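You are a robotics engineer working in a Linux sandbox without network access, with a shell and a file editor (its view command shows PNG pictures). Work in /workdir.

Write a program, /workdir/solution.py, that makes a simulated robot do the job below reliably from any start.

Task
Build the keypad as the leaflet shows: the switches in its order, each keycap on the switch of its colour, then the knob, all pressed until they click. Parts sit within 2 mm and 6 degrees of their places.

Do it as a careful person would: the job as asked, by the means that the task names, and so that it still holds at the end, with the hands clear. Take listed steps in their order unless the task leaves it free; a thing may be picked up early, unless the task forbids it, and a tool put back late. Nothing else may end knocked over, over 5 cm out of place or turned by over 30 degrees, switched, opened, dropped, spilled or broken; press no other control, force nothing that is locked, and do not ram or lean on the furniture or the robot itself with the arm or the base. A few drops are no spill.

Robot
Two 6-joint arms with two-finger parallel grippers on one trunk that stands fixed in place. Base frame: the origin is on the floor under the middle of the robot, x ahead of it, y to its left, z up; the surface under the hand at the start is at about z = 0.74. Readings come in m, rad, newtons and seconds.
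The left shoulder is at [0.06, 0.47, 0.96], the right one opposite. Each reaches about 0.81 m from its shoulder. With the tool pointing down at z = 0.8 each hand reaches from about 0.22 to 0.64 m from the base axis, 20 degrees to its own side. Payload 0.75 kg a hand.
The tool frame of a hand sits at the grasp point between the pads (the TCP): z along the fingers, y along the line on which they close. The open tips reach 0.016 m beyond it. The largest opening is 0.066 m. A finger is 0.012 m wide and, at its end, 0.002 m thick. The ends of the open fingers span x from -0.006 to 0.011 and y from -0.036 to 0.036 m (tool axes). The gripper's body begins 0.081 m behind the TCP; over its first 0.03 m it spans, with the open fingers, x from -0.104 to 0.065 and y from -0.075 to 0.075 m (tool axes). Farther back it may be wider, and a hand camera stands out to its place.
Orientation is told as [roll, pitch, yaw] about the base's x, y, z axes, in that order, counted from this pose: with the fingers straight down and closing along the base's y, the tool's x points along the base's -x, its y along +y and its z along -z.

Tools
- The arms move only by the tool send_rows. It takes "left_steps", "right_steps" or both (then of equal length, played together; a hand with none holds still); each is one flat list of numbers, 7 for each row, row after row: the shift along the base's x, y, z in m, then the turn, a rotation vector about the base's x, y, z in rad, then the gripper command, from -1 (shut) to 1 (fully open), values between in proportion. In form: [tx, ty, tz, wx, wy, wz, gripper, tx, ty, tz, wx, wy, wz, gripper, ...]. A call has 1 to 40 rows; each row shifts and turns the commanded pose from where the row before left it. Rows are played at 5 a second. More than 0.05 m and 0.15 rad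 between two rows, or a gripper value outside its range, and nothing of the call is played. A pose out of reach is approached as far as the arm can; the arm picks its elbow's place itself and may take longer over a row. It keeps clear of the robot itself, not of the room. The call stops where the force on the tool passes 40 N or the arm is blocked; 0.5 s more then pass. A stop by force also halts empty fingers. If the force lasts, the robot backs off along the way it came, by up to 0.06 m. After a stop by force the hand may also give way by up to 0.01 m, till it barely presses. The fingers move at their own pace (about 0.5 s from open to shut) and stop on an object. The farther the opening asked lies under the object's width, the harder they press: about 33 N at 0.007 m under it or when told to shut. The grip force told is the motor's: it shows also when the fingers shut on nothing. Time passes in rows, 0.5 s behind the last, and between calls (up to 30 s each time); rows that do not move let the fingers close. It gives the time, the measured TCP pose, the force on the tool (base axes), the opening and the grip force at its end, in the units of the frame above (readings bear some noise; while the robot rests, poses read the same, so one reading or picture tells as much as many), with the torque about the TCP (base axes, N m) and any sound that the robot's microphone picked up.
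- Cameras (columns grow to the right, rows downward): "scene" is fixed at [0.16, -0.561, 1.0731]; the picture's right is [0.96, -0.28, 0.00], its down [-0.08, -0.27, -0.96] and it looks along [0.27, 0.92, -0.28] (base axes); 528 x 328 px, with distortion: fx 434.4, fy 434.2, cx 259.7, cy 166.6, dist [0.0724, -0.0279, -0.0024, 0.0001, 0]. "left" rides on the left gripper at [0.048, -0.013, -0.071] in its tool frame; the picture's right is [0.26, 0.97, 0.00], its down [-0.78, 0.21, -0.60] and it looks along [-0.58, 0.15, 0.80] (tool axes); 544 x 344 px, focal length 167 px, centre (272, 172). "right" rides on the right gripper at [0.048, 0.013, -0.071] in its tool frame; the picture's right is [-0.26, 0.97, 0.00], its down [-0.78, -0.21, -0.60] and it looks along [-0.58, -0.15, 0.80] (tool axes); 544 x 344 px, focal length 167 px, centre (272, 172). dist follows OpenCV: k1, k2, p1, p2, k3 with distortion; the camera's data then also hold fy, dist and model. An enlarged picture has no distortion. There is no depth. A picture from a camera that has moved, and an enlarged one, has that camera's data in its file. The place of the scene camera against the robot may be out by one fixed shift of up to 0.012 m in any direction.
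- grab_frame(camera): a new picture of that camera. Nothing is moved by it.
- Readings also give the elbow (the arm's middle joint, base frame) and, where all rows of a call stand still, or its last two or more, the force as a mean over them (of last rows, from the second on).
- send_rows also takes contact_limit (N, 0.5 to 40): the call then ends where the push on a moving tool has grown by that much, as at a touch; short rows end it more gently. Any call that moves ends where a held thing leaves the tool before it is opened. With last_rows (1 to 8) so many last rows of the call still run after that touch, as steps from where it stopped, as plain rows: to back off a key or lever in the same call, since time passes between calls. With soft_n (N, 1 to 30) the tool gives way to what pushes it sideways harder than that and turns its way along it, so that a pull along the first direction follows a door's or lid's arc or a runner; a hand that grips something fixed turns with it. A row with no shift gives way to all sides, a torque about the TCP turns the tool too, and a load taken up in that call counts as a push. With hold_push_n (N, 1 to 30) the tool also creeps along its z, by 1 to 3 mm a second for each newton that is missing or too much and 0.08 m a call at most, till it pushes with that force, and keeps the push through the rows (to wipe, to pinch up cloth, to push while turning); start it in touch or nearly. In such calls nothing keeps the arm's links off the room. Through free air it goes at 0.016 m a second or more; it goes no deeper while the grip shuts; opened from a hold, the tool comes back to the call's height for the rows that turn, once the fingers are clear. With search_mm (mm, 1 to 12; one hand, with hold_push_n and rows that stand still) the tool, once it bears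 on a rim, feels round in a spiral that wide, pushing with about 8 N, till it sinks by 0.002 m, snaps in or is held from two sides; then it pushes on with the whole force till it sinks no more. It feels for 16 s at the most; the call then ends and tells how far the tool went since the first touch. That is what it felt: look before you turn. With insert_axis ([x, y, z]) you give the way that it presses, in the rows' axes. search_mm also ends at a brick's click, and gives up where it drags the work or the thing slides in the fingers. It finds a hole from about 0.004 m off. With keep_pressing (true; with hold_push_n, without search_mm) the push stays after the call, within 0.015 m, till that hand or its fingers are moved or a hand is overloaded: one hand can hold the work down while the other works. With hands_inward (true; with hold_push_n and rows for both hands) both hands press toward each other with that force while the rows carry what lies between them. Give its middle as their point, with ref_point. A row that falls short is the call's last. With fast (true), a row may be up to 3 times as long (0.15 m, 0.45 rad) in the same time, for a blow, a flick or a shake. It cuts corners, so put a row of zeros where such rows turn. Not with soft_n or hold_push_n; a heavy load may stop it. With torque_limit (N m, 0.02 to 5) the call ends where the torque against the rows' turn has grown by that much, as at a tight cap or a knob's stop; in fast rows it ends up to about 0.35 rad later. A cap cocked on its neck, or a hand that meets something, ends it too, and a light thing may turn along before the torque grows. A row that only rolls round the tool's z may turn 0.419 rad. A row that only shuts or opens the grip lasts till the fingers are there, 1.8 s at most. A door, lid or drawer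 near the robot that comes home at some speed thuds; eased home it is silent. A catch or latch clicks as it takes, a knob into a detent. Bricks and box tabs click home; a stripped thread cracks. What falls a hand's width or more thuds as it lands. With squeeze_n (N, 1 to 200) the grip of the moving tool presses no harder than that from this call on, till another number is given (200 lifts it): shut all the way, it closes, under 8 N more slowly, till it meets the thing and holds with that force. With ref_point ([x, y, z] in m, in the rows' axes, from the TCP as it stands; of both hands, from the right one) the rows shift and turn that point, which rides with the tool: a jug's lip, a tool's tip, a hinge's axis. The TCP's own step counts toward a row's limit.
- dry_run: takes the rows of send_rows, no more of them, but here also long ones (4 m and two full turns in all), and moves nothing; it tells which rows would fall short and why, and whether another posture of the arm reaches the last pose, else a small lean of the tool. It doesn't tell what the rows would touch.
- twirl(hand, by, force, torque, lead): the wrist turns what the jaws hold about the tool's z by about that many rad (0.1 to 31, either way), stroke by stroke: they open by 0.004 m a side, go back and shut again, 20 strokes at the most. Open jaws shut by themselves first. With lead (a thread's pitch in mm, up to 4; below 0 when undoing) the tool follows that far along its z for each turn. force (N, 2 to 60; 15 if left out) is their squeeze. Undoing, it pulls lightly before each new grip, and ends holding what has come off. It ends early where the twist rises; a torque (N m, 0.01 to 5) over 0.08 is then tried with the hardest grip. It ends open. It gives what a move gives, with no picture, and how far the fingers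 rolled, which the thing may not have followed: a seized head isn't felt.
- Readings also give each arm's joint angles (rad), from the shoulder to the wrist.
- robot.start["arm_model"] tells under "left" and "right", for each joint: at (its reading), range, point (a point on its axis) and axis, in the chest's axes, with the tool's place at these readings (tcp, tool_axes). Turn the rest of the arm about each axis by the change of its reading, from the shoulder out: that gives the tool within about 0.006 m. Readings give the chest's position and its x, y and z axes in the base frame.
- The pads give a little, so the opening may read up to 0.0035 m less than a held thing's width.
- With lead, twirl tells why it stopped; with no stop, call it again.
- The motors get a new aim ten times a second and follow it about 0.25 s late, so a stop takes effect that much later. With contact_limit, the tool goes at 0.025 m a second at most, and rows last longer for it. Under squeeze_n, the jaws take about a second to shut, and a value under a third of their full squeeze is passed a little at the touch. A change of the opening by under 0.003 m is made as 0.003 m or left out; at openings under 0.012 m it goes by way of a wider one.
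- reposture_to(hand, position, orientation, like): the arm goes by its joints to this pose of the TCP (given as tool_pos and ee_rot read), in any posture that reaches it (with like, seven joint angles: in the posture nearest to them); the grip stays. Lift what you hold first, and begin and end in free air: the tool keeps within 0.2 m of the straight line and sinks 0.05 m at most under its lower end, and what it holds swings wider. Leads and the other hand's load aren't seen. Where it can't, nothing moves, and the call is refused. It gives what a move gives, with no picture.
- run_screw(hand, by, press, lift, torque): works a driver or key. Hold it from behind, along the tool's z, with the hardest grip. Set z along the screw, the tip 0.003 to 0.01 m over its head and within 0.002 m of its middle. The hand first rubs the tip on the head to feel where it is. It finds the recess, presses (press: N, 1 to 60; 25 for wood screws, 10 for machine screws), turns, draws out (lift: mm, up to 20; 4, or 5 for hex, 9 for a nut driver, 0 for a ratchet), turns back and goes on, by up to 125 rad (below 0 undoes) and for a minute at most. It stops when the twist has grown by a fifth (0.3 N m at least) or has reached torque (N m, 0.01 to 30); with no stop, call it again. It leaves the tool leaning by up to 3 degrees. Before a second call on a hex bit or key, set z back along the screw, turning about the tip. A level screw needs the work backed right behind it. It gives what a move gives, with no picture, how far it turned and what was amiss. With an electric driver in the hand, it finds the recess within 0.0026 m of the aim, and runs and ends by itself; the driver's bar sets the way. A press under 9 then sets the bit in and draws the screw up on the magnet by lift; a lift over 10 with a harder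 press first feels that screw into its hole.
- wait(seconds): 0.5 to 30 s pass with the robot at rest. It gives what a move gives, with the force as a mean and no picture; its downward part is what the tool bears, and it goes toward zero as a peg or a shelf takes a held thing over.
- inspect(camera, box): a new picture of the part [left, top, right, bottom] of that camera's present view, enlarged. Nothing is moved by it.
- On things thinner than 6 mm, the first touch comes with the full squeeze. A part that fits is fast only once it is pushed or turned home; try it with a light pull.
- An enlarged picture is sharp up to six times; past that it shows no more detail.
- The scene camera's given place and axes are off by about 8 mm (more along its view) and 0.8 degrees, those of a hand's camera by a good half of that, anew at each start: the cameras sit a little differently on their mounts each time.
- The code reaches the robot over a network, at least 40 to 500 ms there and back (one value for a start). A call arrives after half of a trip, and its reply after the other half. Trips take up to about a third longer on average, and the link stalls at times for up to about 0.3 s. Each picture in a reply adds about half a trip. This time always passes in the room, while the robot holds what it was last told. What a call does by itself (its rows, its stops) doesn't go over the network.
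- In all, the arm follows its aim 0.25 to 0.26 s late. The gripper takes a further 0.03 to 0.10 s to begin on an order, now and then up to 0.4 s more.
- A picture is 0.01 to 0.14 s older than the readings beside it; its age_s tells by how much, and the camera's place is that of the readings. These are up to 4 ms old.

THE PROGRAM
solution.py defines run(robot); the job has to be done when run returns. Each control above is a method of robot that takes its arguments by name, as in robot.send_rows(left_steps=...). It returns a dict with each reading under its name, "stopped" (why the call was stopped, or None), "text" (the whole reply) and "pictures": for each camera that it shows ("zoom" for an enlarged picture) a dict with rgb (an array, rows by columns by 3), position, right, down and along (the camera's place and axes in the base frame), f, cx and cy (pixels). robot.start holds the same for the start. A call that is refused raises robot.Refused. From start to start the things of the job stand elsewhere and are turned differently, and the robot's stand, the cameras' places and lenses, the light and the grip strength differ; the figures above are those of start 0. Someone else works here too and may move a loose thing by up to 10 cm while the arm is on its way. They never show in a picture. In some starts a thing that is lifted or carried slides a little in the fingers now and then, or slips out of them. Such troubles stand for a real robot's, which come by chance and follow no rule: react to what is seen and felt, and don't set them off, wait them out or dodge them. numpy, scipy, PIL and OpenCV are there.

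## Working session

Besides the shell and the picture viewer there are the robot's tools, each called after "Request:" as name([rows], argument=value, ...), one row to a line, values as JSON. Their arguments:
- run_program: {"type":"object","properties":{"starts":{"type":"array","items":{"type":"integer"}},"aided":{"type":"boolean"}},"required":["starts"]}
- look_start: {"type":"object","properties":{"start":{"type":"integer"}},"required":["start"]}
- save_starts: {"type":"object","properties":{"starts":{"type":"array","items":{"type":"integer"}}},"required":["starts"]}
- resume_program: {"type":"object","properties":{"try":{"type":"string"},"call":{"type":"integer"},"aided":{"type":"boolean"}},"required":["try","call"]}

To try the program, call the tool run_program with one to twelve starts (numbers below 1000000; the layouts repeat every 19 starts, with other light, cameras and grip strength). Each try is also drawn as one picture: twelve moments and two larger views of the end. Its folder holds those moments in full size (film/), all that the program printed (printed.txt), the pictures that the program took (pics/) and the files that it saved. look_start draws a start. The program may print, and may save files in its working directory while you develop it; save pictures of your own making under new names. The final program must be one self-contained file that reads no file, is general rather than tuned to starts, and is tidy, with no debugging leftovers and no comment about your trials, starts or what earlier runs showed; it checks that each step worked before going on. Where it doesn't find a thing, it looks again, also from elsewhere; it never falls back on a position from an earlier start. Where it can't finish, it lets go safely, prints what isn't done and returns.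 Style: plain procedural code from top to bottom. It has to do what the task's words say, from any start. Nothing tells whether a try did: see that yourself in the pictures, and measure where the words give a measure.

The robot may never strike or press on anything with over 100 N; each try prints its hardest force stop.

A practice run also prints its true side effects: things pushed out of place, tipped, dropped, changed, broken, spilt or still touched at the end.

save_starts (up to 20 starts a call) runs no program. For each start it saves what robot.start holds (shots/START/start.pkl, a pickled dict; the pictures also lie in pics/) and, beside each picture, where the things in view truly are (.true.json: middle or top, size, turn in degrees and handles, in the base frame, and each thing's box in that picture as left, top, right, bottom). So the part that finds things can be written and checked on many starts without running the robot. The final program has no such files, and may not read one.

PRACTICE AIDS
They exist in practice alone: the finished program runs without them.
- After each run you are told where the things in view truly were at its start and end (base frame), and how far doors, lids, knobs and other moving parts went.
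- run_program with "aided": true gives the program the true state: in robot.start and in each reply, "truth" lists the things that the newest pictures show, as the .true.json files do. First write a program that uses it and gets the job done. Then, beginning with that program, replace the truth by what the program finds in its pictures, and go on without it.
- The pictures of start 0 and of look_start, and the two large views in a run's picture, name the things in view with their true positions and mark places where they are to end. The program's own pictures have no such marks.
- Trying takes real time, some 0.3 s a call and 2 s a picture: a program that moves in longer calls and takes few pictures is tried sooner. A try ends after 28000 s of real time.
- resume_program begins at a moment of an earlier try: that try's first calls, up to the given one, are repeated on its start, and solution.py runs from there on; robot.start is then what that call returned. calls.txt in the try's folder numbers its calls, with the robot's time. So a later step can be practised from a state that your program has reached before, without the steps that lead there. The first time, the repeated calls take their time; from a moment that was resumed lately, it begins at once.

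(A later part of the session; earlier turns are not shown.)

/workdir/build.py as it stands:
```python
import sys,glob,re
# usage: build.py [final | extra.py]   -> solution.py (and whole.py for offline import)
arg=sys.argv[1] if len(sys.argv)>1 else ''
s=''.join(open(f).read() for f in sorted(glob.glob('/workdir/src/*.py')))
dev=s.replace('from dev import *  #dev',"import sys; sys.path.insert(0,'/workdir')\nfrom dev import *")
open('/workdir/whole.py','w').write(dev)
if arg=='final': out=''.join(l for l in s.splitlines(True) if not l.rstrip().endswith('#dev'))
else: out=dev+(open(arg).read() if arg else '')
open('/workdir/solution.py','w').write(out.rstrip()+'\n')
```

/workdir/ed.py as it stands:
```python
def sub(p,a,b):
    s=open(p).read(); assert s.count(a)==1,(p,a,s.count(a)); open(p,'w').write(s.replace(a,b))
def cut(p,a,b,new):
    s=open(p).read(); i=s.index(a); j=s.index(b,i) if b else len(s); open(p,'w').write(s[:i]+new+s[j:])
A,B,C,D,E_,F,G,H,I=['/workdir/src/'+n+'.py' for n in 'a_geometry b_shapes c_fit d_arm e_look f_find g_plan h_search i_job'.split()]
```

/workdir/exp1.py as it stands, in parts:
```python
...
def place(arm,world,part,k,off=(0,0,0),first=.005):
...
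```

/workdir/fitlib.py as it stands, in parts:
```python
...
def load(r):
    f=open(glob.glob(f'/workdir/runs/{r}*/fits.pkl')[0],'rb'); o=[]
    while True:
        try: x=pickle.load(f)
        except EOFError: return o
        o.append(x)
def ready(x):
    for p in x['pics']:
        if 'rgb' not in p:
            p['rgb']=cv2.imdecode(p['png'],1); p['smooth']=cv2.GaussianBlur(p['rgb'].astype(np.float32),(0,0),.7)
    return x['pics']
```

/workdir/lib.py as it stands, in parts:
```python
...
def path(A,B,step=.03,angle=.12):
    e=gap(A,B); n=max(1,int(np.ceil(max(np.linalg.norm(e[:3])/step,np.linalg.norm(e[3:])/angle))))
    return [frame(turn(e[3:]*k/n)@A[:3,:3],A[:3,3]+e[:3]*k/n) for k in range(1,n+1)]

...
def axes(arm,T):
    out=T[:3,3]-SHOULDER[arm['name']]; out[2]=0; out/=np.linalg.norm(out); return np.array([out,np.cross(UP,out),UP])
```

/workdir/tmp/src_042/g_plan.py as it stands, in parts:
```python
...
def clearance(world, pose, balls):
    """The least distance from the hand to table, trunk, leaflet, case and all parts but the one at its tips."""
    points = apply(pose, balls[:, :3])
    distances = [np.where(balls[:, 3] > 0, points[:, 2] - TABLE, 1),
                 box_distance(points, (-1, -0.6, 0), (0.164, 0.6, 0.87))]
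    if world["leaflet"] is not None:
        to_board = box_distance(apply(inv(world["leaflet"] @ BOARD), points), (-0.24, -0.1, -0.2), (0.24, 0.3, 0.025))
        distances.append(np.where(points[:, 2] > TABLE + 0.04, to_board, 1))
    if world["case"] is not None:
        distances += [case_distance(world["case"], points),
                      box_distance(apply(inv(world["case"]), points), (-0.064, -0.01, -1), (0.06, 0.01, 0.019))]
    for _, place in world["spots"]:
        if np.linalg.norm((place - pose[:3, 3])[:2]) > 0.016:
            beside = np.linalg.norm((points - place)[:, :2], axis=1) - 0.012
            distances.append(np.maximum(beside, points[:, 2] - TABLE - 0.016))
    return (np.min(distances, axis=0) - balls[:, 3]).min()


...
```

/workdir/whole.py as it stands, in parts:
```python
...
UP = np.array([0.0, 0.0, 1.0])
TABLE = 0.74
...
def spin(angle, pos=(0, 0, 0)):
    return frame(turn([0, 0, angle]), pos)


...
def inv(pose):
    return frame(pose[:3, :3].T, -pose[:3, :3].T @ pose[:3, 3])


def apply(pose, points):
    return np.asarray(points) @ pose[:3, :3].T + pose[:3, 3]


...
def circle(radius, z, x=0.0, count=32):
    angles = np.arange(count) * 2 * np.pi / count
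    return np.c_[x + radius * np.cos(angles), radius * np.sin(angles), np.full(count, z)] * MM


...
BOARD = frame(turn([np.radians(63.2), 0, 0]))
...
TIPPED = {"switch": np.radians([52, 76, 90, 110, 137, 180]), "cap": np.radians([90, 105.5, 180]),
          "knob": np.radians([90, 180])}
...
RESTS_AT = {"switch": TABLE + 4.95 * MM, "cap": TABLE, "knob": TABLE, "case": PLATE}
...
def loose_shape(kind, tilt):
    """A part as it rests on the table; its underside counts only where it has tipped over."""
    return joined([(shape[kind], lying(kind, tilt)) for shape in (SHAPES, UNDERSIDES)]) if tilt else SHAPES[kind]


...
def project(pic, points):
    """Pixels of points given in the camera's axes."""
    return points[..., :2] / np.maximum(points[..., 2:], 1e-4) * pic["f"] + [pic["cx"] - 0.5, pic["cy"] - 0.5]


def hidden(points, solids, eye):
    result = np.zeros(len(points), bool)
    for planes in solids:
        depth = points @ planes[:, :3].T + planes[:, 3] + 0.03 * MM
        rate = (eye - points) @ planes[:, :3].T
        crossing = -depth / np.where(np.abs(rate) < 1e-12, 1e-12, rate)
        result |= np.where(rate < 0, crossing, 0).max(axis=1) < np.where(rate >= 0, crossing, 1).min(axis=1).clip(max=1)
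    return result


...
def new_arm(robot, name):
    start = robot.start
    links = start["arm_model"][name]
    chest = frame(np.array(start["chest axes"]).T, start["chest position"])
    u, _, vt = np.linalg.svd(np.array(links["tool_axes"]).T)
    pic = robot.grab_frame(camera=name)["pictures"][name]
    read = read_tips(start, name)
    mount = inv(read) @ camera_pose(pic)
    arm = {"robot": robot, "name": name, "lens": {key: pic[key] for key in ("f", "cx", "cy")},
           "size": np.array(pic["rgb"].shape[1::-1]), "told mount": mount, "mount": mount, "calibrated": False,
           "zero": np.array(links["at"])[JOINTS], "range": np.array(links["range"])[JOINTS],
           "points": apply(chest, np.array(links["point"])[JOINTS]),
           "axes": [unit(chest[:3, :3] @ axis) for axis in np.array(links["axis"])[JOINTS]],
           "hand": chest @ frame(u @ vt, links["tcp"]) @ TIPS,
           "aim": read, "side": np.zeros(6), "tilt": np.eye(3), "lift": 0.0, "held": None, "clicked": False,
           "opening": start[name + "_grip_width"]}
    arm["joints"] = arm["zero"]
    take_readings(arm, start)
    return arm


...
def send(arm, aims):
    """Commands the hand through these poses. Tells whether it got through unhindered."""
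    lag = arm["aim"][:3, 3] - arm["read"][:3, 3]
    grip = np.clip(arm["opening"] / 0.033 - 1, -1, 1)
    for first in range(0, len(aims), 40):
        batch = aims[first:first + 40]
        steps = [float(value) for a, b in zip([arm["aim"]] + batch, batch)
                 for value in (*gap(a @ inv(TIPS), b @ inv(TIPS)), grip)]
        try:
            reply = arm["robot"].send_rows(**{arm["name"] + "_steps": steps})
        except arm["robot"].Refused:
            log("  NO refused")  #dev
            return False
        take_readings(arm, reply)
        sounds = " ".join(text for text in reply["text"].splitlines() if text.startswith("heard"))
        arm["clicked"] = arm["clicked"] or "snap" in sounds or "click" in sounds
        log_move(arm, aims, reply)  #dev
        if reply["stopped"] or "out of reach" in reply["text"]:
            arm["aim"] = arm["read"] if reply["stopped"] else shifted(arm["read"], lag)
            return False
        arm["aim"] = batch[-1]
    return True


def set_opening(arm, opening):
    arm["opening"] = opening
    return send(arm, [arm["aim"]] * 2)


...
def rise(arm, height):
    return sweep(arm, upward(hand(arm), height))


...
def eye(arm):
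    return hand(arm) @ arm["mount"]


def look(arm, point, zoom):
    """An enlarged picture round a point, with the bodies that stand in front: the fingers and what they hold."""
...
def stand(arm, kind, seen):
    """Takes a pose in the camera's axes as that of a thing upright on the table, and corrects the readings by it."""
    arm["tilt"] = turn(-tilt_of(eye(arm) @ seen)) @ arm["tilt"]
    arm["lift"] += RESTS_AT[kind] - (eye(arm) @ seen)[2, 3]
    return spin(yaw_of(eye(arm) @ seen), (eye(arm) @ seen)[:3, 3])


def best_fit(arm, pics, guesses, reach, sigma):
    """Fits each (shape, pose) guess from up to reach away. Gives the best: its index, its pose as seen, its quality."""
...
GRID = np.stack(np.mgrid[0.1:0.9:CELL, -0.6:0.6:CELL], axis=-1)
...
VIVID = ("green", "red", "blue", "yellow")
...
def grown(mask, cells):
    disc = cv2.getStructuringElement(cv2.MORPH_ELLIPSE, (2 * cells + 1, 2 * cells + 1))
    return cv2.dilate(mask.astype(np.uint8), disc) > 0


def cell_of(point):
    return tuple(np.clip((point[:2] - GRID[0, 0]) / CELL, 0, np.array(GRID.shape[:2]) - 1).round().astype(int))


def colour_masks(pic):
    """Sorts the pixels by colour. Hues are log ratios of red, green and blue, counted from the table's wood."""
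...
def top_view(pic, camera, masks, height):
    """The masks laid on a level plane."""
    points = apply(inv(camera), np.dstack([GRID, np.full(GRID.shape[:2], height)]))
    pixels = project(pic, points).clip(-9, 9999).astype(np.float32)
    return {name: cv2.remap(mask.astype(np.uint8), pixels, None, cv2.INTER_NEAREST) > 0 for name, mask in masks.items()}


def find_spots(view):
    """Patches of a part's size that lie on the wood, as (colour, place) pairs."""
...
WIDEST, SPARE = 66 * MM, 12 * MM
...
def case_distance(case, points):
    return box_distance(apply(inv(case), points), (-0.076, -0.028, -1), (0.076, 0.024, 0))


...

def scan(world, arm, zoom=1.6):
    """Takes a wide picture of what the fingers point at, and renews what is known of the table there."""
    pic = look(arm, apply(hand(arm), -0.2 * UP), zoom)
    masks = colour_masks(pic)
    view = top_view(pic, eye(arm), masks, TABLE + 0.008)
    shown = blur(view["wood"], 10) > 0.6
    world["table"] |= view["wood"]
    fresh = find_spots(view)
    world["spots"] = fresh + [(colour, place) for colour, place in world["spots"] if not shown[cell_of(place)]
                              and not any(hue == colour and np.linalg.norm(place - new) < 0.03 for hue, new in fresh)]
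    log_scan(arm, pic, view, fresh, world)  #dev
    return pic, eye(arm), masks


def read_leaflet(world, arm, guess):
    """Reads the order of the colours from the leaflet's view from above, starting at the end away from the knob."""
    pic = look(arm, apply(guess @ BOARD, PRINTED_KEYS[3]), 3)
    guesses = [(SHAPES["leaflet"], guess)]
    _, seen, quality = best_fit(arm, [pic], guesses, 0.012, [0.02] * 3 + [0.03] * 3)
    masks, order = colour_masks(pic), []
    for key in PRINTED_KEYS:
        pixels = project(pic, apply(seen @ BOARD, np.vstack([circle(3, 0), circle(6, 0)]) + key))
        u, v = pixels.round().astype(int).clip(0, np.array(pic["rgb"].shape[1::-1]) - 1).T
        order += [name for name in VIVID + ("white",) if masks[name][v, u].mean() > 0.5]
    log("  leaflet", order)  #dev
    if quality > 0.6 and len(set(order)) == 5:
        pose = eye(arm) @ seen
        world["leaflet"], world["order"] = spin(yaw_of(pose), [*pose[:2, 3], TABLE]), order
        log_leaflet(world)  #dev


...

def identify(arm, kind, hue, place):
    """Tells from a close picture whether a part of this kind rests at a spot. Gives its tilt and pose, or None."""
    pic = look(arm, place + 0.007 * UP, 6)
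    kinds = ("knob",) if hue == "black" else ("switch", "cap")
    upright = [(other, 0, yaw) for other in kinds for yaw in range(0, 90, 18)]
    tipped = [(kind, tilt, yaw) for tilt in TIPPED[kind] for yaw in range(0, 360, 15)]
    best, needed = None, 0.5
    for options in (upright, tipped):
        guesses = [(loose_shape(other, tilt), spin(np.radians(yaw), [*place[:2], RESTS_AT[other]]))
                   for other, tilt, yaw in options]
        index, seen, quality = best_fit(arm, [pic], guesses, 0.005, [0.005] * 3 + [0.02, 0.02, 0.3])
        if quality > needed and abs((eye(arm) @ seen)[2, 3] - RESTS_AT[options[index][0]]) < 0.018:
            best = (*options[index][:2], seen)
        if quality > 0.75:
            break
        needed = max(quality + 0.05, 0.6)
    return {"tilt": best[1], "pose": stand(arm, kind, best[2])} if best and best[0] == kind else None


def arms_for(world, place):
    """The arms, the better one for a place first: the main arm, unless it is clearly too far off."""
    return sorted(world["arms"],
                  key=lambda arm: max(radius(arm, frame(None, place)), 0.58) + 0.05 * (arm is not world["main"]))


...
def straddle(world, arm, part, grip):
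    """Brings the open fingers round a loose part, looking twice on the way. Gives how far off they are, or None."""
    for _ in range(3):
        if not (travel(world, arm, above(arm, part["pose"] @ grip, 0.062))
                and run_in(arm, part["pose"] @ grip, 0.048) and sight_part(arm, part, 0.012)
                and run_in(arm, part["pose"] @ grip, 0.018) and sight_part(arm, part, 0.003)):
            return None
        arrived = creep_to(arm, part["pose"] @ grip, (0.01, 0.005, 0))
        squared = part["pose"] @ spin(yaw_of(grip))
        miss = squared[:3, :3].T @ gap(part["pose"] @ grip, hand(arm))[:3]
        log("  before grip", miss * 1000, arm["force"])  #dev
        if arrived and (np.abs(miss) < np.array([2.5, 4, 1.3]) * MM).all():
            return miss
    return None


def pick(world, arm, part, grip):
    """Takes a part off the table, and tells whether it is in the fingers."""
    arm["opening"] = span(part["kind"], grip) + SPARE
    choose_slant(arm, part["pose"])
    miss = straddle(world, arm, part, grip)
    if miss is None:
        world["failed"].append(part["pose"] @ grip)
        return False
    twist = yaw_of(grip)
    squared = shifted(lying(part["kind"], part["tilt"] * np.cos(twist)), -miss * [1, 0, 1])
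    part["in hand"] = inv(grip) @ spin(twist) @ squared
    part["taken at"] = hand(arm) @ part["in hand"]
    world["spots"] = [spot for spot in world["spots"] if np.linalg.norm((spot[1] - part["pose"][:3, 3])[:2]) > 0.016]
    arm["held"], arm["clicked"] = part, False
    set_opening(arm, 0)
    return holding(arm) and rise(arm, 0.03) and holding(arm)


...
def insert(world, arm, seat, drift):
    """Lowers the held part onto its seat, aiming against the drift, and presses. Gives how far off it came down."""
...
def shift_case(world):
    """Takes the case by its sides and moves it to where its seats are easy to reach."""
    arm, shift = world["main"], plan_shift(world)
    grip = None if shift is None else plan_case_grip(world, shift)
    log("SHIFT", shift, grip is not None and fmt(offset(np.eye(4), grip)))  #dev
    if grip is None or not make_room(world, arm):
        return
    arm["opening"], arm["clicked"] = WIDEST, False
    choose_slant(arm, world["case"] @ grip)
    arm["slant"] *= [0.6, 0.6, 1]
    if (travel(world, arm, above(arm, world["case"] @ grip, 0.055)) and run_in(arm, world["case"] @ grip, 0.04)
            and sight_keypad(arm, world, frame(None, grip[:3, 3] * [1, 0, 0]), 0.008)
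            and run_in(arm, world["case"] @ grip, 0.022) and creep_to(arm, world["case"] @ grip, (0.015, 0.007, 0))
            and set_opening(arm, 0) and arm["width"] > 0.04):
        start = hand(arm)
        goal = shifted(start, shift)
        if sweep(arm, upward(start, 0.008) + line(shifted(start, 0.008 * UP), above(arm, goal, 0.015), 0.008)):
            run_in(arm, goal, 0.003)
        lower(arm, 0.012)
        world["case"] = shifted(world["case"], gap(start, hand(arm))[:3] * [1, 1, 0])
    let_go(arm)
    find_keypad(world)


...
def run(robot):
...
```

```bash
cd /workdir && python3 - <<'E'
from ed import *
import re
sub(D,'"held": None, "clicked": False,','"held": None, "clicks": 0,')
sub(D,'''        arm["clicked"] = arm["clicked"] or "snap" in sounds or "click" in sounds
''','''        arm["clicks"] += sounds.count("snap") + sounds.count("click") - sounds.count("pop")
''')
sub(D,'''def set_opening(arm, opening):''','''def clicked(arm):
    """Whether the part in work was heard to click home, and not to pop out again."""
    return arm["clicks"] > 0


def set_opening(arm, opening):''')
sub(I,'arm["held"], arm["clicked"] = part, False','arm["held"], arm["clicks"] = part, min(arm["clicks"], 0)')
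sub(I,'arm["opening"], arm["clicked"] = WIDEST, False','arm["opening"], arm["clicks"] = WIDEST, min(arm["clicks"], 0)')
for p in (D,I):
    s=open(p).read().replace('arm["clicked"]','clicked(arm)'); open(p,'w').write(s)

# fix 4
sub(I,'''            return miss
    return None
''','''            return miss
        if arm["force"][2] > 10:
            break
    return None
''')
sub(I,'''        world["failed"].append(part["pose"] @ grip)
        return False
''','''        world["failed"].append(part["pose"] @ grip)
        rise(arm, 0.028)
        return False
''')

# fix 2
sub(C,'''def hidden(points, solids, eye):''','''def sample(pic, image, points):
    """The values of an image of the picture's size at points given in the camera's axes."""
    u, v = project(pic, points).round().astype(int).clip(0, np.array(image.shape[1::-1]) - 1).T
    return image[v, u]


def hidden(points, solids, eye):''')
sub(H,'''        pixels = project(pic, apply(seen @ BOARD, np.vstack([circle(3, 0), circle(6, 0)]) + key))
        u, v = pixels.round().astype(int).clip(0, np.array(pic["rgb"].shape[1::-1]) - 1).T
        order += [name for name in VIVID + ("white",) if masks[name][v, u].mean() > 0.5]
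''','''        points = apply(seen @ BOARD, np.vstack([circle(3, 0), circle(6, 0)]) + key)
        order += [name for name in VIVID + ("white",) if sample(pic, masks[name], points).mean() > 0.5]
''')
cut(H,'def identify(','def arms_for','''def shows_socket(pic, seen):
    """Whether a cap's upper face is dark in the middle, which tells one on its top from an upright one."""
    inner, outer = (sample(pic, pic["smooth"], apply(seen, circle(size, 11.35))).sum(axis=1) for size in (2.3, 5.6))
    return np.median(inner) < 0.9 * np.median(outer)


def identify(arm, kind, hue, place):
    """Tells from a close picture whether a part of this kind rests at a spot. Gives its tilt and pose, or None."""
    pic = look(arm, place + 0.007 * UP, 6)
    kinds = ("knob",) if hue == "black" else ("switch", "cap")
    upright = [(other, 0, yaw) for other in kinds for yaw in range(0, 90, 18)]
    tipped = [(kind, tilt, yaw) for tilt in TIPPED[kind] for yaw in range(0, 360, 15)]
    best, needed = None, 0.5
    for options in (upright, tipped):
        guesses = [(loose_shape(other, tilt), spin(np.radians(yaw), [*place[:2], RESTS_AT[other]]))
                   for other, tilt, yaw in options]
        index, seen, quality = best_fit(arm, [pic], guesses, 0.005, [0.005] * 3 + [0.02, 0.02, 0.3])
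        other, tilt, _ = options[index]
        if other == "cap" and tilt in (0, np.pi) and shows_socket(pic, seen) != (tilt > 0):
            quality = 0
        if quality > needed and abs((eye(arm) @ seen)[2, 3] - RESTS_AT[other]) < 0.018:
            best = (other, tilt, seen)
        if quality > 0.75:
            break
        needed = max(quality + 0.05, 0.6)
    return {"tilt": best[1], "pose": stand(arm, kind, best[2])} if best and best[0] == kind else None


''')
sub(E_,'''    arm["lift"] += RESTS_AT[kind] - (eye(arm) @ seen)[2, 3]
''','''    arm["lift"] = np.clip(arm["lift"] + RESTS_AT[kind] - (eye(arm) @ seen)[2, 3], -0.012, 0.012)
''')
E
grep -n "PLATE\|TABLE" src/g_plan.py src/i_job.py | cut -c1-160; cat > tmp/t_spots.py <<'E'
import sys,glob,json; sys.path.insert(0,'/workdir')
from fitlib import *
import whole as W, numpy as np
from multiprocessing import Pool
from whole import *
def spots2(view,r=8,g=2):
    spots=[]
    keypad=grown(~grown(~(view["neutral"]|view["vivid"]),r),r+g)
    for hue in ("neutral",):
        patches = view[hue] & ~grown(view["blue"], 2) & ~keypad
        patches = grown(~grown(~patches, 1), 1)
        count, labels, stats, _ = cv2.connectedComponentsWithStats(grown(patches, 1).astype(np.uint8))
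        for label in np.flatnonzero(stats[:, 2:4].max(axis=1) < 30):
            patch = (labels == label) & patches
            ring = grown(patch, 5) & ~grown(patch, 2)
            colour = hue if hue in VIVID else max(("white", "black"), key=lambda name: view[name][patch].sum())
            if ((8 if hue in VIVID else 20) < patch.sum() < 330 and view["shown"][grown(patch, 2)].all()
                    and view["wood"][ring].mean() > 0.5 and view[colour][patch].mean() > 0.15):
                spots.append((colour, np.append(GRID[patch].mean(axis=0), TABLE)))
    return spots
def job(run):
    o=[]
    for r in load(run.split('/')[1]):
        if r['name']!='scan': continue
        pic=ready(r)[0]; view=top_view(pic,r['eye'],colour_masks(pic),TABLE+.008)
        a=[s for s in find_spots(view) if s[0] in('white','black')]; b=spots2(view)
        new=[s for s in b if not any(np.linalg.norm(s[1]-t[1])<.01 for t in a)]
        lost=[s for s in a if not any(np.linalg.norm(s[1]-t[1])<.01 for t in b)]
        for tag,L in (('new',new),('lost',lost)):
            for c,p in L: o.append((run[5:],r['n'],tag,c,(p[:2]*1000).round(),None if r['case'] is None else (apply(inv(r['case']),p)[:2]*1000).round()))
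    return o
if __name__=='__main__':
    for o in Pool(6).map(job,sorted(glob.glob('runs/042*')+glob.glob('runs/028*'))):
        for x in o: print(*x)
E
python3 build.py && OMP_NUM_THREADS=1 python3 tmp/t_spots.py
```

```text
src/g_plan.py:5:TRAVEL = TABLE + 0.065
src/g_plan.py:33:    distances = [np.where(balls[:, 3] > 0, points[:, 2] - TABLE, 1),
src/g_plan.py:37:        distances.append(np.where(points[:, 2] > TABLE + 0.04, to_board, 1))
src/g_plan.py:44:            distances.append(np.maximum(beside, points[:, 2] - TABLE - 0.016))
src/g_plan.py:109:            log("  travel", arm["name"], round(height - TABLE, 3), [len(leg) for leg in legs])  #dev
src/g_plan.py:118:    height = max(GRIP_HEIGHT[kind] + min(corner, MM), TABLE - RESTS_AT[kind] + MM + corner)
src/i_job.py:72:    world["spots"].append((part["colour"], np.append(hand(arm)[:2, 3], TABLE)))
028_start247 1 new black [237.  24.] None
028_start247 4 new black [ 338. -140.] None
028_start247 4 new black [ 534. -109.] None
028_start247 14 new white [464. 114.] [-11.  66.]
028_start247 40 new black [462.  -3.] [106.  75.]
028_start247 40 new black [601. 153.] [-61. 199.]
028_start247 51 new black [530. 261.] [-164.  119.]
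028_start247 63 new black [498. -12.] [111. 110.]
028_start247 63 new black [577. -98.] [190. 197.]
028_start247 117 new black [359. 170.] [-58. -38.]
028_start247 128 new black [293. 125.] [  -8. -101.]
028_start249 2 new white [ 326. -138.] None
028_start249 2 new white [ 345. -139.] None
028_start249 4 new white [628. 268.] None
028_start249 6 new black [413. 299.] None
028_start249 8 new black [534.  52.] None
028_start249 11 new black [582.  41.] None
028_start249 11 new black [644. 165.] None
028_start249 14 new black [582. 118.] [19. 39.]
028_start249 16 new black [697.  77.] [ 57. 155.]
028_start249 16 new white [803. 310.] [-179.  254.]
028_start249 20 new black [589. 121.] [16. 45.]
028_start249 40 new black [631. 311.] [-180.   66.]
028_start249 55 new black [712. 155.] [-33. 157.]
028_start249 55 new black [767. 352.] [-234.  194.]
028_start249 58 new black [530. 122.] [ 17. -21.]
028_start249 58 new black [ 654. -127.] [254. 126.]
028_start249 62 new black [696. 163.] [-39. 141.]
028_start249 62 new black [754. 359.] [-239.  180.]
028_start249 64 new black [520.  75.] [ 66. -26.]
028_start249 68 new black [719. 149.] [-27. 165.]
028_start249 68 new black [784. 359.] [-243.  210.]
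028_start249 98 new black [ 588. -135.] [267.  63.]
028_start249 100 new black [ 482. -109.] [251. -45.]
028_start249 106 new black [556.   9.] [134.  55.]
028_start249 106 new black [670. 194.] [-61. 149.]
028_start249 106 new white [745. 265.] [-139.  217.]
028_start249 109 new black [ 610. -139.] [274. 127.]
028_start249 128 new black [578. 124.] [17. 69.]
028_start249 154 new black [721. 147.] [-19. 208.]
028_start249 154 new black [796. 359.] [-237.  264.]
028_start249 170 new black [558. 229.] [-86.  40.]
028_start249 185 new black [ 597. -134.] [272. 113.]
028_start249 189 new black [564. 133.] [ 8. 57.]
028_start251 1 new white [ 206. -112.] None
028_start251 1 new white [305. 386.] None
028_start251 4 new white [502. -71.] None
028_start251 11 new black [218. -27.] None
028_start251 11 new white [258. -37.] None
028_start251 11 new black [347.  47.] None
028_start251 16 new black [328.   9.] [-21. -56.]
028_start251 16 new black [429.  25.] [   4. -155.]
028_start251 22 new black [331.   0.] [-28. -54.]
028_start251 23 new black [704. 378.] [ 381. -394.]
028_start251 29 new black [331.   2.] [-26. -54.]
028_start251 46 new black [405.  76.] [  55. -125.]
028_start251 74 new black [345.  79.] [ 54. -64.]
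028_start251 89 new white [254. -23.] [-56.  16.]
028_start251 89 new white [550. 180.] [ 176. -259.]
028_start251 91 new black [457.  -7.] [ -20. -186.]
028_start251 104 new black [479. 154.] [ 143. -191.]
028_start251 119 new black [470. 180.] [ 164. -179.]
028_start251 147 new white [217.  81.] [41. 63.]
028_start251 160 new white [249. -25.] [-62.  20.]
028_start251 160 new white [544. 165.] [ 157. -254.]
028_start251 171 new black [482.  -1.] [ -14. -209.]
028_start255 1 new white [304.  37.] None
028_start255 4 new black [542. -68.] None
028_start255 4 new black [651. 287.] None
028_start255 6 new white [ 276. -302.] None
028_start255 8 new black [524.  62.] None
028_start255 11 new black [360.  21.] None
028_start255 14 new black [558. -28.] [-265.   62.]
028_start255 14 new white [607.   1.] [-298.   15.]
028_start255 18 new black [472. -15.] [-181.   85.]
028_start255 31 new black [467. -46.] [-192.  120.]
028_start255 31 new black [604. 107.] [-254.  -75.]
028_start255 36 new black [474. -12.] [-184.   86.]
028_start255 38 new black [ 503. -141.] [-264.  192.]
028_start255 42 new black [570. 223.] [-175. -168.]
028_start255 42 new white [653. 305.] [-217. -277.]
028_start255 61 new black [443. 164.] [-84. -64.]
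028_start255 91 new black [488.  73.] [-162.   -5.]
028_start255 95 new black [295.  29.] [ -6. 115.]
028_start255 95 new black [412. -53.] [-146.  141.]
028_start255 101 new black [464.  -6.] [-174.   77.]
028_start255 115 new black [518. 373.] [ -63. -293.]
028_start255 116 new black [722. 355.] [-256. -363.]
028_start255 122 new black [435. 438.] [  39. -317.]
028_start255 137 new black [445.  -2.] [-156.   87.]
028_start255 137 new black [578. 136.] [-219.  -94.]
028_start255 152 new black [409. 127.] [-69. -18.]
028_start255 152 new black [431.  45.] [-124.   48.]
028_start255 165 new black [601. 181.] [-221. -148.]
028_start255 165 new white [649. 235.] [-243. -217.]
028_start255 203 new black [416. 268.] [ -18. -155.]
028_start256 4 new black [ 316. -159.] None
028_start256 5 new black [ 716. -109.] None
028_start256 7 new white [ 469. -596.] None
028_start256 8 new black [504.  33.] None
028_start256 8 new black [523. 133.] None
028_start256 9 new white [748. 544.] None
028_start256 11 new black [427.  18.] None
028_start256 14 new black [480. -64.] [ -5. 246.]
028_start256 18 new white [612. 215.] [-158.  -22.]
028_start256 31 new black [444. -61.] [ 30. 239.]
028_start256 51 new black [431. 375.] [   8. -197.]
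028_start256 53 new black [459. -32.] [ 13. 212.]
028_start256 64 new white [384. 178.] [72. -2.]
028_start256 77 new white [633. 406.] [-196. -209.]
028_start256 140 new white [630. 407.] [-195. -211.]
028_start256 144 new white [633. 403.] [-198. -206.]
028_start257 1 new white [371.  26.] None
028_start257 4 new black [538. -33.] None
028_start257 5 new black [ 773. -131.] None
028_start257 6 new white [390.  33.] None
028_start257 14 new black [564.  51.] [-174.   16.]
028_start257 17 new black [564.  62.] [-164.   11.]
028_start257 18 new black [507. -62.] [-248.  119.]
028_start257 31 new black [ 330. -122.] [-210.  312.]
028_start257 42 new black [509.  46.] [-150.   73.]
028_start257 57 new black [487. -33.] [-208.  131.]
028_start257 73 new black [642.  85.] [-179.  -60.]
028_start257 81 new black [566. 113.] [-117.   -7.]
028_start257 94 new black [305. 113.] [  8. 223.]
028_start257 113 new black [419. 129.] [-33. 112.]
028_start257 113 new black [559. 173.] [-60. -32.]
028_start257 135 new white [520. 147.] [-65.  16.]
028_start257 135 new white [552. 167.] [-62. -21.]
028_start257 164 new black [317. 120.] [  6. 206.]
028_start260 4 new black [ 776. -169.] None
028_start260 6 new black [363.   2.] None
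028_start260 9 new black [763. 179.] None
028_start260 11 new black [423.  -6.] None
028_start260 21 new black [290. -75.] [-73.  95.]
028_start260 21 new black [ 341. -150.] [-68.   4.]
028_start260 46 new black [648. -29.] [256. -59.]
028_start260 61 new black [ 503. -215.] [  33. -141.]
028_start260 70 new black [894. 210.] [590.  11.]
028_start260 77 new black [ 512. -206.] [  46. -138.]
028_start260 138 new black [588. -14.] [211. -16.]
028_start260 139 new black [ 876. -155.] [ 381. -288.]
028_start260 142 new black [581.  18.] [223.  15.]
028_start260 155 new black [ 526. -199.] [  61. -137.]
028_start261 4 new black [540. -63.] None
028_start261 6 new white [ 301. -209.] None
028_start261 7 new white [ 315. -215.] None
028_start261 14 new black [502.  32.] [-149.  -18.]
028_start261 89 new black [598.  11.] [-206. -100.]
028_start261 91 new black [445. -39.] [-188.   60.]
028_start261 130 new black [465. 209.] [ 27. -60.]
028_start261 151 new black [606.  11.] [-211. -108.]
028_start261 164 new white [390.  34.] [-104.   79.]
028_start263 4 new black [557. -63.] None
028_start263 7 new white [387. 355.] None
028_start263 14 new black [ 359. -109.] [109. 178.]
028_start263 14 new black [513. -32.] [-51. 114.]
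028_start263 27 new black [579. -14.] [-120.   98.]
028_start263 30 new black [ 382. -127.] [ 86. 192.]
028_start263 30 new black [564. -20.] [-105.  103.]
028_start263 31 new black [336. -48.] [125. 110.]
028_start263 33 new black [ 359. -116.] [108. 179.]
028_start263 33 new black [500. -23.] [-41. 100.]
028_start263 49 new black [559. 189.] [-120. -105.]
028_start263 62 new black [384. 140.] [ 59. -72.]
028_start263 75 new black [506. 202.] [ -66. -121.]
028_start263 77 new black [256. 156.] [187. -99.]
028_start263 77 new black [399. 294.] [  32. -223.]
028_start263 99 new black [356. -30.] [103.  94.]
028_start263 110 new black [466. 275.] [ -38. -198.]
028_start263 110 new black [511. 471.] [-103. -388.]
028_start263 136 new black [504. 199.] [ -72. -112.]
028_start263 149 new black [524. 263.] [ -99. -172.]
028_start264 2 new white [341. -27.] None
028_start264 2 new white [ 351. -247.] None
028_start264 9 new black [776. 191.] None
028_start264 17 new black [467. -11.] [-114.  -22.]
028_start264 78 new black [464. 100.] [-207.  -90.]
028_start264 78 new black [610. -39.] [-164.  107.]
028_start264 80 new black [551.  31.] [-193.   20.]
028_start264 115 new black [469.  -9.] [-117.  -28.]
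028_start264 126 new white [472. -79.] [-60.  12.]
028_start264 151 new black [612. -34.] [-173.  108.]
028_start264 162 new black [601. 115.] [-294.   14.]
028_start264 162 new black [734. -49.] [-224.  214.]
028_start265 11 new black [518.  22.] None
028_start265 11 new black [602. 137.] None
028_start265 14 new black [566. 222.] [ -91. -115.]
028_start265 25 new black [ 405. -123.] [ 90. 215.]
028_start265 25 new black [539.   8.] [-52.  93.]
028_start265 38 new black [ 365. -125.] [131. 216.]
028_start265 38 new black [471. -66.] [ 22. 164.]
028_start265 50 new black [477. 173.] [  1. -74.]
028_start265 53 new white [482. 211.] [  -6. -113.]
028_start265 105 new black [604. 257.] [-132. -154.]
028_start265 116 new black [422. 181.] [ 54. -85.]
028_start265 131 new black [ 413. -136.] [ 80. 232.]
028_start265 131 new black [565. -32.] [-78. 137.]
028_start265 142 new black [539. 148.] [-64. -46.]
028_start265 143 new black [539. 138.] [-63. -37.]
028_start265 144 new black [581. -46.] [-96. 150.]
028_start265 149 new black [535.  87.] [-57.  15.]
028_start265 150 new black [348.  -2.] [134.  95.]
028_start265 150 new black [ 417. -111.] [ 71. 206.]
028_start266 4 new black [ 348. -131.] None
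028_start266 6 new white [535. 359.] None
028_start266 8 new black [564.  56.] None
028_start266 14 new white [463. 118.] [-15.  65.]
028_start266 38 new black [349. 113.] [  0. -48.]
028_start266 51 new black [588. 153.] [-60. 186.]
028_start266 78 new white [411.  50.] [57. 18.]
028_start266 78 new black [485.   5.] [96. 96.]
028_start266 78 new black [568. -89.] [182. 187.]
028_start266 104 new black [373. 286.] [-175.  -39.]
028_start266 128 new black [361. 194.] [-82. -40.]
042_start285 2 new black [ 326. -141.] None
042_start285 4 new black [ 343. -145.] None
042_start285 8 new white [501. 337.] None
042_start285 8 new black [510.  40.] None
042_start285 14 new white [463. 116.] [-12.  65.]
042_start285 31 new black [552. 291.] [-195.  138.]
042_start285 46 new black [464.  -6.] [108.  77.]
042_start285 46 new black [592. 146.] [-54. 191.]
042_start285 59 new black [515. 258.] [-159.  103.]
042_start285 85 new black [479. -16.] [117.  91.]
042_start285 158 new black [290. 123.] [  -3. -106.]
042_start285 174 new black [414. 291.] [-182.    4.]
042_start285 187 new black [ 351. -119.] [232. -27.]
042_start285 187 new black [588. -23.] [117. 202.]
042_start285 193 new black [581. 232.] [-136.  174.]
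042_start286 4 new black [543. -72.] None
042_start286 8 new black [544.  48.] None
042_start286 11 new black [520.  84.] None
042_start286 11 new black [590. 199.] None
042_start286 42 new black [ 429. -128.] [ 24. 306.]
042_start286 42 new black [582.  11.] [-115.  153.]
042_start286 45 new black [422. -53.] [ 37. 232.]
042_start286 49 new black [567.  22.] [-100.  144.]
042_start286 55 new black [ 432. -124.] [ 21. 302.]
042_start286 55 new black [588.  11.] [-122.  152.]
042_start286 87 new black [ 537. -104.] [-83. 271.]
042_start286 89 new black [559. -10.] [-95. 175.]
042_start286 117 new black [400. 137.] [75. 46.]
042_start286 129 new black [580.  11.] [-117.  151.]
042_start286 140 new black [328.  25.] [134. 164.]
042_start286 153 new black [ 547. -109.] [-100.  273.]
042_start286 157 new black [437. -14.] [ 20. 191.]
042_start286 162 new black [437.   7.] [ 22. 170.]
042_start286 174 new black [490. 227.] [ -6. -55.]
042_start287 9 new black [751. 267.] None
042_start287 11 new white [530.  62.] None
042_start287 17 new black [674.   8.] [125. 133.]
042_start287 17 new black [679.  85.] [ 48. 136.]
042_start287 51 new black [712. 148.] [-18. 163.]
042_start287 58 new black [675. 173.] [-42. 125.]
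042_start287 58 new black [736. 370.] [-241.  177.]
042_start287 88 new black [ 577. -127.] [262.  44.]
042_start287 90 new black [ 483. -110.] [250. -51.]
042_start287 94 new black [ 517. -165.] [303. -15.]
042_start287 100 new black [ 589. -139.] [273.  56.]
042_start287 117 new black [573. 194.] [-59.  20.]
042_start287 140 new black [709. 149.] [-19. 159.]
042_start287 171 new black [ 552. -155.] [293.  18.]
042_start287 171 new black [ 580. -129.] [265.  45.]
042_start287 175 new black [570. 217.] [-80.  20.]
042_start289 1 new white [ 198. -118.] None
042_start289 11 new black [328.   7.] None
042_start289 11 new white [344.  55.] None
042_start289 16 new black [327.   8.] [-22. -57.]
042_start289 16 new black [520.  33.] [  19. -247.]
042_start289 19 new black [327.   6.] [-24. -52.]
042_start289 36 new black [459. 161.] [ 143. -172.]
042_start289 38 new black [396.  79.] [  55. -117.]
042_start289 38 new black [520. 227.] [ 215. -227.]
042_start289 64 new black [330.  85.] [ 57. -51.]
042_start289 64 new black [466. 241.] [ 226. -171.]
042_start289 79 new black [320.   9.] [-19. -48.]
042_start289 79 new black [486. 115.] [ 103. -203.]
042_start289 81 new black [444. -17.] [ -32. -174.]
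042_start289 104 new black [460. 165.] [ 146. -173.]
042_start289 117 new black [351. 236.] [208. -57.]
042_start289 145 new white [250. -26.] [-63.  19.]
042_start289 145 new black [474. 121.] [ 103. -191.]
042_start289 161 new black [326.  15.] [-16. -54.]
042_start289 168 new black [323.   9.] [-22. -51.]
042_start289 169 new white [256. -23.] [-61.  13.]
042_start289 169 new white [291. -23.] [-57. -23.]
042_start289 170 new white [255. -16.] [-53.  14.]
042_start289 170 new white [292. -23.] [-57. -23.]
042_start289 170 new black [323.  19.] [-13. -51.]
042_start289 171 new black [779. 405.] [ 412. -470.]
042_start289 177 new black [322.   9.] [-22. -51.]
042_start290 4 new black [620. 294.] None
042_start290 11 new white [671. 130.] None
042_start290 12 new black [433. -97.] None
042_start290 12 new white [669.  97.] None
042_start290 17 new black [ 432. -107.] [ 20. 136.]
042_start290 17 new white [673.  92.] [-252.  -17.]
042_start290 21 new white [495. 133.] [-84. -85.]
042_start290 21 new black [519. 152.] [-111. -100.]
042_start290 21 new black [549.  -8.] [-111.   63.]
042_start290 21 new black [ 629. -101.] [-172.  169.]
042_start290 30 new white [469. 125.] [-57. -82.]
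042_start290 32 new black [ 623. -114.] [-164.  181.]
042_start290 46 new black [531. 121.] [-117.  -65.]
042_start290 62 new white [697. 215.] [-295. -129.]
042_start290 68 new black [678. 359.] [-302. -274.]
042_start290 71 new black [411. 256.] [ -21. -220.]
042_start290 74 new white [182. -30.] [255.  19.]
042_start290 96 new black [ 533. -122.] [-76. 171.]
042_start290 100 new white [185. -45.] [254.  35.]
042_start290 111 new black [ 588. -107.] [-133.  163.]
042_start290 119 new white [190. -47.] [249.  36.]
042_start290 138 new black [336.  -6.] [101.  20.]
042_start290 138 new black [485. 110.] [-66. -68.]
042_start290 164 new black [644. 144.] [-230.  -73.]
042_start290 164 new white [693. 196.] [-288. -115.]
042_start290 187 new black [ 648. -150.] [-184.  215.]
042_start290 191 new black [601. 208.] [-199. -145.]
042_start290 203 new black [466. 105.] [-47. -68.]
042_start292 2 new black [ 327. -175.] None
042_start292 2 new black [385.  30.] None
042_start292 4 new black [562. -41.] None
042_start292 4 new white [674. 342.] None
042_start292 4 new black [733. 401.] None
042_start292 8 new white [ 533. -591.] None
042_start292 9 new white [801. 543.] None
042_start292 16 new white [174. -20.] [ 173. -237.]
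042_start292 50 new white [199. -40.] [ 182. -210.]
042_start292 61 new black [560. 278.] [-241.   21.]
042_start292 61 new white [588. 316.] [-286.   34.]
042_start292 63 new black [447. -21.] [79. 17.]
042_start292 67 new white [198. -43.] [ 185. -208.]
042_start292 85 new black [343.   9.] [ 87. -90.]
042_start292 111 new black [558. 424.] [-377.  -33.]
042_start292 137 new black [564. 255.] [-219.   36.]
042_start292 149 new black [434. 174.] [-99. -57.]
042_start292 164 new black [353.  49.] [ 47. -90.]
042_start292 164 new black [490. 196.] [-137.   -9.]
042_start294 4 new black [534. -58.] None
042_start294 11 new black [545. 194.] None
042_start294 14 new black [495. -67.] [-22. 251.]
042_start294 21 new black [536. 116.] [-76.  70.]
042_start294 33 new black [442. -63.] [ 31. 242.]
042_start294 37 new black [429. -19.] [ 41. 196.]
042_start294 41 new black [429. -42.] [ 42. 220.]
042_start294 58 new black [367.  23.] [ 99. 151.]
042_start294 89 new black [501.  54.] [-35. 131.]
042_start294 124 new black [ 388. -118.] [ 91. 295.]
042_start294 141 new black [439. -58.] [ 33. 237.]
042_start296 8 new black [518.  63.] None
042_start296 11 new black [602. 138.] None
042_start296 32 new black [597.  29.] [174.  29.]
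042_start296 32 new black [668. -73.] [285.  81.]
042_start296 36 new black [396.  13.] [ 154. -172.]
042_start296 40 new black [485. -24.] [206. -90.]
042_start296 70 new black [465.  40.] [ 139. -100.]
042_start296 70 new black [586. 198.] [ 5. 46.]
042_start296 102 new black [422. -65.] [ 236. -162.]
042_start296 115 new black [570. 387.] [-183.   63.]
042_start296 130 new black [616. 596.] [-382.  144.]
042_start296 157 new black [591. 204.] [ 1. 52.]
042_start296 170 new black [ 573. -132.] [329. -27.]
042_start296 174 new black [422. -19.] [ 191. -154.]
042_start297 4 new white [670. 315.] None
042_start297 11 new black [480.  -8.] None
042_start297 14 new black [475.  43.] [-134.  -53.]
042_start297 14 new black [588. 195.] [-251. -203.]
042_start297 14 new white [640. 250.] [-304. -257.]
042_start297 47 new black [430.  54.] [-88. -64.]
042_start297 62 new black [412. 198.] [ -71. -209.]
042_start297 64 new black [288. 137.] [  53. -151.]
042_start297 64 new black [415. 284.] [ -76. -295.]
042_start297 75 new black [ 683. -133.] [-337.  126.]
042_start297 79 new black [522.  88.] [-180.  -98.]
042_start297 97 new black [438. 309.] [ -98. -322.]
042_start297 123 new black [417.  32.] [-73. -44.]
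042_start297 123 new white [533. 205.] [-190. -215.]
042_start297 128 new black [526. 205.] [-183. -215.]
042_start297 140 new white [324. -53.] [21. 40.]
042_start297 140 new black [872. 597.] [-536. -602.]
042_start297 141 new white [405. -47.] [-60.  36.]
042_start297 141 new black [591. -34.] [-246.   25.]
042_start297 143 new white [524. 242.] [-184. -252.]
042_start297 147 new black [611. 294.] [-271. -302.]
042_start297 162 new black [413. 189.] [ -71. -202.]
042_start297 189 new black [ 484. -123.] [-139.  107.]
042_start298 1 new white [219. -73.] None
042_start298 3 new black [522. -25.] None
042_start298 4 new black [ 773. -143.] None
042_start298 5 new white [241. -54.] None
042_start298 11 new black [410. -37.] None
042_start298 11 new black [ 502. -126.] None
042_start298 14 new black [447. -15.] [94. 62.]
042_start298 42 new black [641. -19.] [256. -45.]
042_start298 64 new white [235. -63.] [-112.  127.]
042_start298 71 new white [237. -61.] [-109.  128.]
042_start298 74 new white [233. -67.] [-116.  125.]
042_start298 90 new black [284. -82.] [-81.  90.]
042_start298 107 new black [439.   3.] [95. 83.]
042_start298 121 new black [519.  34.] [182.  61.]
042_start298 140 new black [360. -46.] [ 5. 78.]
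042_start298 169 new black [582.  15.] [226.  16.]
042_start298 173 new black [611.  34.] [261.  16.]
042_start298 180 new black [658.  49.] [309.   4.]
042_start298 184 new black [686.   2.] [308. -50.]
042_start300 2 new white [ 291. -132.] None
042_start300 2 new black [317. -14.] None
042_start300 4 new white [621. 392.] None
042_start300 8 new black [499.  99.] None
042_start300 8 new black [505.  54.] None
042_start300 11 new white [456.  -7.] None
042_start300 11 new black [517.  88.] None
042_start300 11 new white [608. 173.] None
042_start300 14 new black [ 450. -160.] [223.  21.]
042_start300 14 new black [ 502. -112.] [173.  71.]
042_start300 16 new white [641. 396.] [-338.  196.]
042_start300 62 new black [350.   8.] [ 61. -84.]
042_start300 62 new white [597. 242.] [-188.  150.]
042_start300 89 new black [ 496. -127.] [188.  68.]
042_start300 105 new white [600. 301.] [-246.  151.]
042_start300 144 new white [598. 309.] [-250.  154.]
042_start302 3 new black [578. -50.] None
042_start302 8 new black [550.  71.] None
042_start302 17 new black [577.  65.] [-236.   35.]
042_start302 36 new black [522. -34.] [-122.   31.]
042_start302 80 new black [618. -34.] [-173.  113.]
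042_start302 80 new black [709. -76.] [-183.  213.]
042_start302 93 new black [ 505. -117.] [-43.  63.]
042_start302 126 new white [470. -79.] [-59.  12.]
042_start302 138 new black [625. -33.] [-179.  121.]
042_start302 149 new black [743. -53.] [-227.  226.]
```

```bash
cd /workdir && python3 - <<'E'
s=open('tmp/t_spots.py').read()
s=s.replace('def spots2(view,r=8,g=2):','def spots2(view,case,r=9,g=2):')
s=s.replace('''    for hue in ("neutral",):''','''    keypad&=case_distance(case,np.c_[GRID.reshape(-1,2),np.full(keypad.size,TABLE)]).reshape(keypad.shape)<0.03
    for hue in ("neutral",):''')
s=s.replace("if r['name']!='scan': continue","if r['name']!='scan' or r['case'] is None: continue").replace('b=spots2(view)',"b=spots2(view,r['case'])")
s=s.replace("for x in o: print(*x)","if o: print(o[0][0],*[f'{x[1]}:{x[2][0]}{x[3][0]}{x[5].astype(int)}' for x in o])")
open('tmp/t_spots.py','w').write(s)
E
OMP_NUM_THREADS=1 python3 tmp/t_spots.py | cut -c1-330
```

```text
028_start247 117:nb[-58 -37]
028_start249 14:nb[19 40] 58:nb[ 19 -21] 64:nb[ 65 -26]
028_start251 16:nb[-21 -56] 22:nb[-28 -54] 29:nb[-26 -54] 89:nw[-55  15] 160:nw[-60  20]
028_start255 152:nb[-68 -18]
028_start257 113:nb[-57 -32] 135:nw[-62  17] 135:nw[-62 -21]
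028_start260 21:nb[-68   3] 61:nb[-39 -45] 141:nb[31 43]
028_start263 62:nb[ 55 -67]
028_start264 126:nw[-60  12]
028_start265 50:nb[ -7 -67] 116:nb[-73 -14] 142:nb[-64 -46] 143:nb[-62 -37]
028_start266 38:nb[  2 -48] 128:nb[-81 -40]
042_start285 185:nb[-59  20]
042_start286 174:nb[ -6 -54]
042_start287 14:nb[ 1 39]
042_start289 16:nb[-22 -57] 19:nb[-24 -52] 79:nb[-19 -48] 145:nw[-61  19] 161:nb[-16 -54] 168:nb[-22 -51] 169:nw[-56  13] 170:nw[-53  14] 170:nw[-54 -24] 170:nb[-13 -51] 177:nb[-22 -51]
042_start290 30:nw[-54 -79] 96:nb[48 32] 203:nb[-48 -62]
042_start292 16:nb[ 49 -26]
042_start294 197:nb[ 48 -64]
042_start296 53:nb[ 73 -47] 73:nb[-40  41] 146:nb[ 65 -50] 146:nb[-58  26]
042_start297 123:nb[-74 -43] 140:nw[21 41]
042_start298 90:nb[-110  -33]
```

```bash
cd /workdir && python3 - <<'E'
from ed import *
sub(H,'''def scan(world, arm, zoom=1.6):''','''def keypad_patch(view, case):
    """The cells that the keypad covers. Once they are left out, a part right beside it stands apart."""
    cells = GRID.reshape(-1, 2)
    distance = case_distance(case, np.c_[cells, np.full(len(cells), TABLE)]).reshape(GRID.shape[:2])
    broad = grown(~grown(~(view["neutral"] | view["vivid"]), 9), 11)
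    return distance < np.where(broad, 0.03, -0.004)


def scan(world, arm, zoom=1.6):''')
sub(H,'''    fresh = find_spots(view)
''','''    if world["case"] is not None:
        view["neutral"] &= ~keypad_patch(view, world["case"])
    fresh = find_spots(view)
''')
s=open('tmp/t_spots.py').read()
s=s.replace("b=spots2(view,r['case'])","view['neutral']&=~keypad_patch(view,r['case']); b=[s for s in find_spots(view) if s[0] in('white','black')]")
open('tmp/t_spots.py','w').write(s)
E
python3 build.py; OMP_NUM_THREADS=1 python3 tmp/t_spots.py | cut -c1-330; grep -n "def case_distance" -A2 src/g_plan.py
```

```text
028_start247 117:nb[-58 -37]
028_start249 14:nb[19 40] 64:nb[ 64 -30]
028_start251 16:nb[-21 -56] 22:nb[-28 -54] 29:nb[-26 -54] 89:nw[-60  19] 160:nw[-61  22] 171:nw[-75   9] 171:nw[-54 -27]
028_start255 152:nb[-83 -17]
028_start256 118:nb[-79 -10] 156:nb[-80  -4]
028_start257 102:nb[-51  27] 135:nw[-78  16] 135:nw[-67 -24]
028_start260 21:nw[-75 -11] 61:nb[-39 -45] 141:nb[31 43]
028_start263 62:nb[ 55 -67] 149:nb[-84 -10]
028_start264 14:nw[62 22] 126:nw[-78  11]
028_start265 50:nb[ -7 -67] 142:nb[-64 -46] 143:nb[-62 -37]
028_start266 38:nb[  2 -48] 128:nb[-81 -40]
042_start286 174:nb[ -6 -54]
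042_start287 14:nb[ 1 39]
042_start289 16:nb[-22 -57] 19:nb[-24 -52] 79:nb[-19 -48] 145:nw[-63  22] 161:nw[-57 -31] 161:nb[-16 -54] 168:nb[-22 -51] 169:nw[-57 -29] 170:nw[-53 -29] 170:nb[-13 -51] 177:nb[-22 -51]
042_start290 30:nw[-54 -79] 85:nw[-73  21] 96:nb[48 32] 164:nw[-76 -15] 203:nb[-48 -62]
042_start292 16:nb[ 48 -28] 63:nb[76 19]
042_start294 197:nb[ 48 -64] 197:nb[-80   2]
042_start296 53:nb[ 73 -47] 73:nb[-40  41] 146:nb[ 65 -50] 146:nb[-57  26]
042_start297 123:nb[-74 -43] 140:nw[21 41]
042_start298 90:nb[-110  -33]
26:def case_distance(case, points):
27-    return box_distance(apply(inv(case), points), (-0.076, -0.028, -1), (0.076, 0.024, 0))
28-
```

```bash
cd /workdir && python3 - <<'E'
from ed import *
cut(H,'def keypad_patch(','def scan(','''def spots_around(view, case):
    """The spots of a view without the keypad's broad patch, into which that of a part right beside it would run."""
    cells = GRID.reshape(-1, 2)
    distance = case_distance(case, np.c_[cells, np.full(len(cells), TABLE)]).reshape(GRID.shape[:2])
    broad = grown(~grown(~(view["neutral"] | view["vivid"]), 9), 11) & (distance < 0.03)
    spots = find_spots({**view, "neutral": view["neutral"] & ~broad})
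    return [(colour, place) for colour, place in spots if colour in VIVID or distance[cell_of(place)] > 0.008]


''')
sub(H,'''    if world["case"] is not None:
        view["neutral"] &= ~keypad_patch(view, world["case"])
    fresh = find_spots(view)
''','''    fresh = find_spots(view) if world["case"] is None else spots_around(view, world["case"])
''')
s=open('tmp/t_spots.py').read()
s=s.replace("view['neutral']&=~keypad_patch(view,r['case']); b=[s for s in find_spots(view) if","b=[s for s in spots_around(view,r['case']) if")
open('tmp/t_spots.py','w').write(s)
E
python3 build.py; OMP_NUM_THREADS=1 python3 tmp/t_spots.py | cut -c1-330; python3 -m pyflakes whole.py 2>&1 | head -5; awk 'length>120 && !/#dev/' src/*.py
```

```text
028_start247 117:nb[-58 -37]
028_start249 14:nb[19 40]
028_start251 16:nb[-21 -56] 22:nb[-28 -54] 29:nb[-26 -54]
028_start260 61:nb[-39 -45] 141:nb[31 43]
028_start263 62:nb[ 55 -67]
028_start265 50:nb[ -7 -67] 142:nb[-64 -46] 143:nb[-62 -37]
028_start266 38:nb[  2 -48] 128:nb[-81 -40]
042_start286 174:nb[ -6 -54]
042_start287 14:nb[ 1 39]
042_start289 16:nb[-22 -57] 19:nb[-24 -52] 79:nb[-19 -48] 161:nb[-16 -54] 168:nb[-22 -51] 170:nb[-13 -51] 177:nb[-22 -51]
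042_start290 30:nw[-54 -79] 96:nb[48 32] 203:nb[-48 -62]
042_start294 197:nb[ 48 -64]
042_start296 53:nb[ 73 -47] 73:nb[-40  41] 146:nb[ 65 -50]
042_start297 123:nb[-74 -43] 140:nw[21 41]
042_start298 90:nb[-110  -33]
python3.13: No module named pyflakes
```

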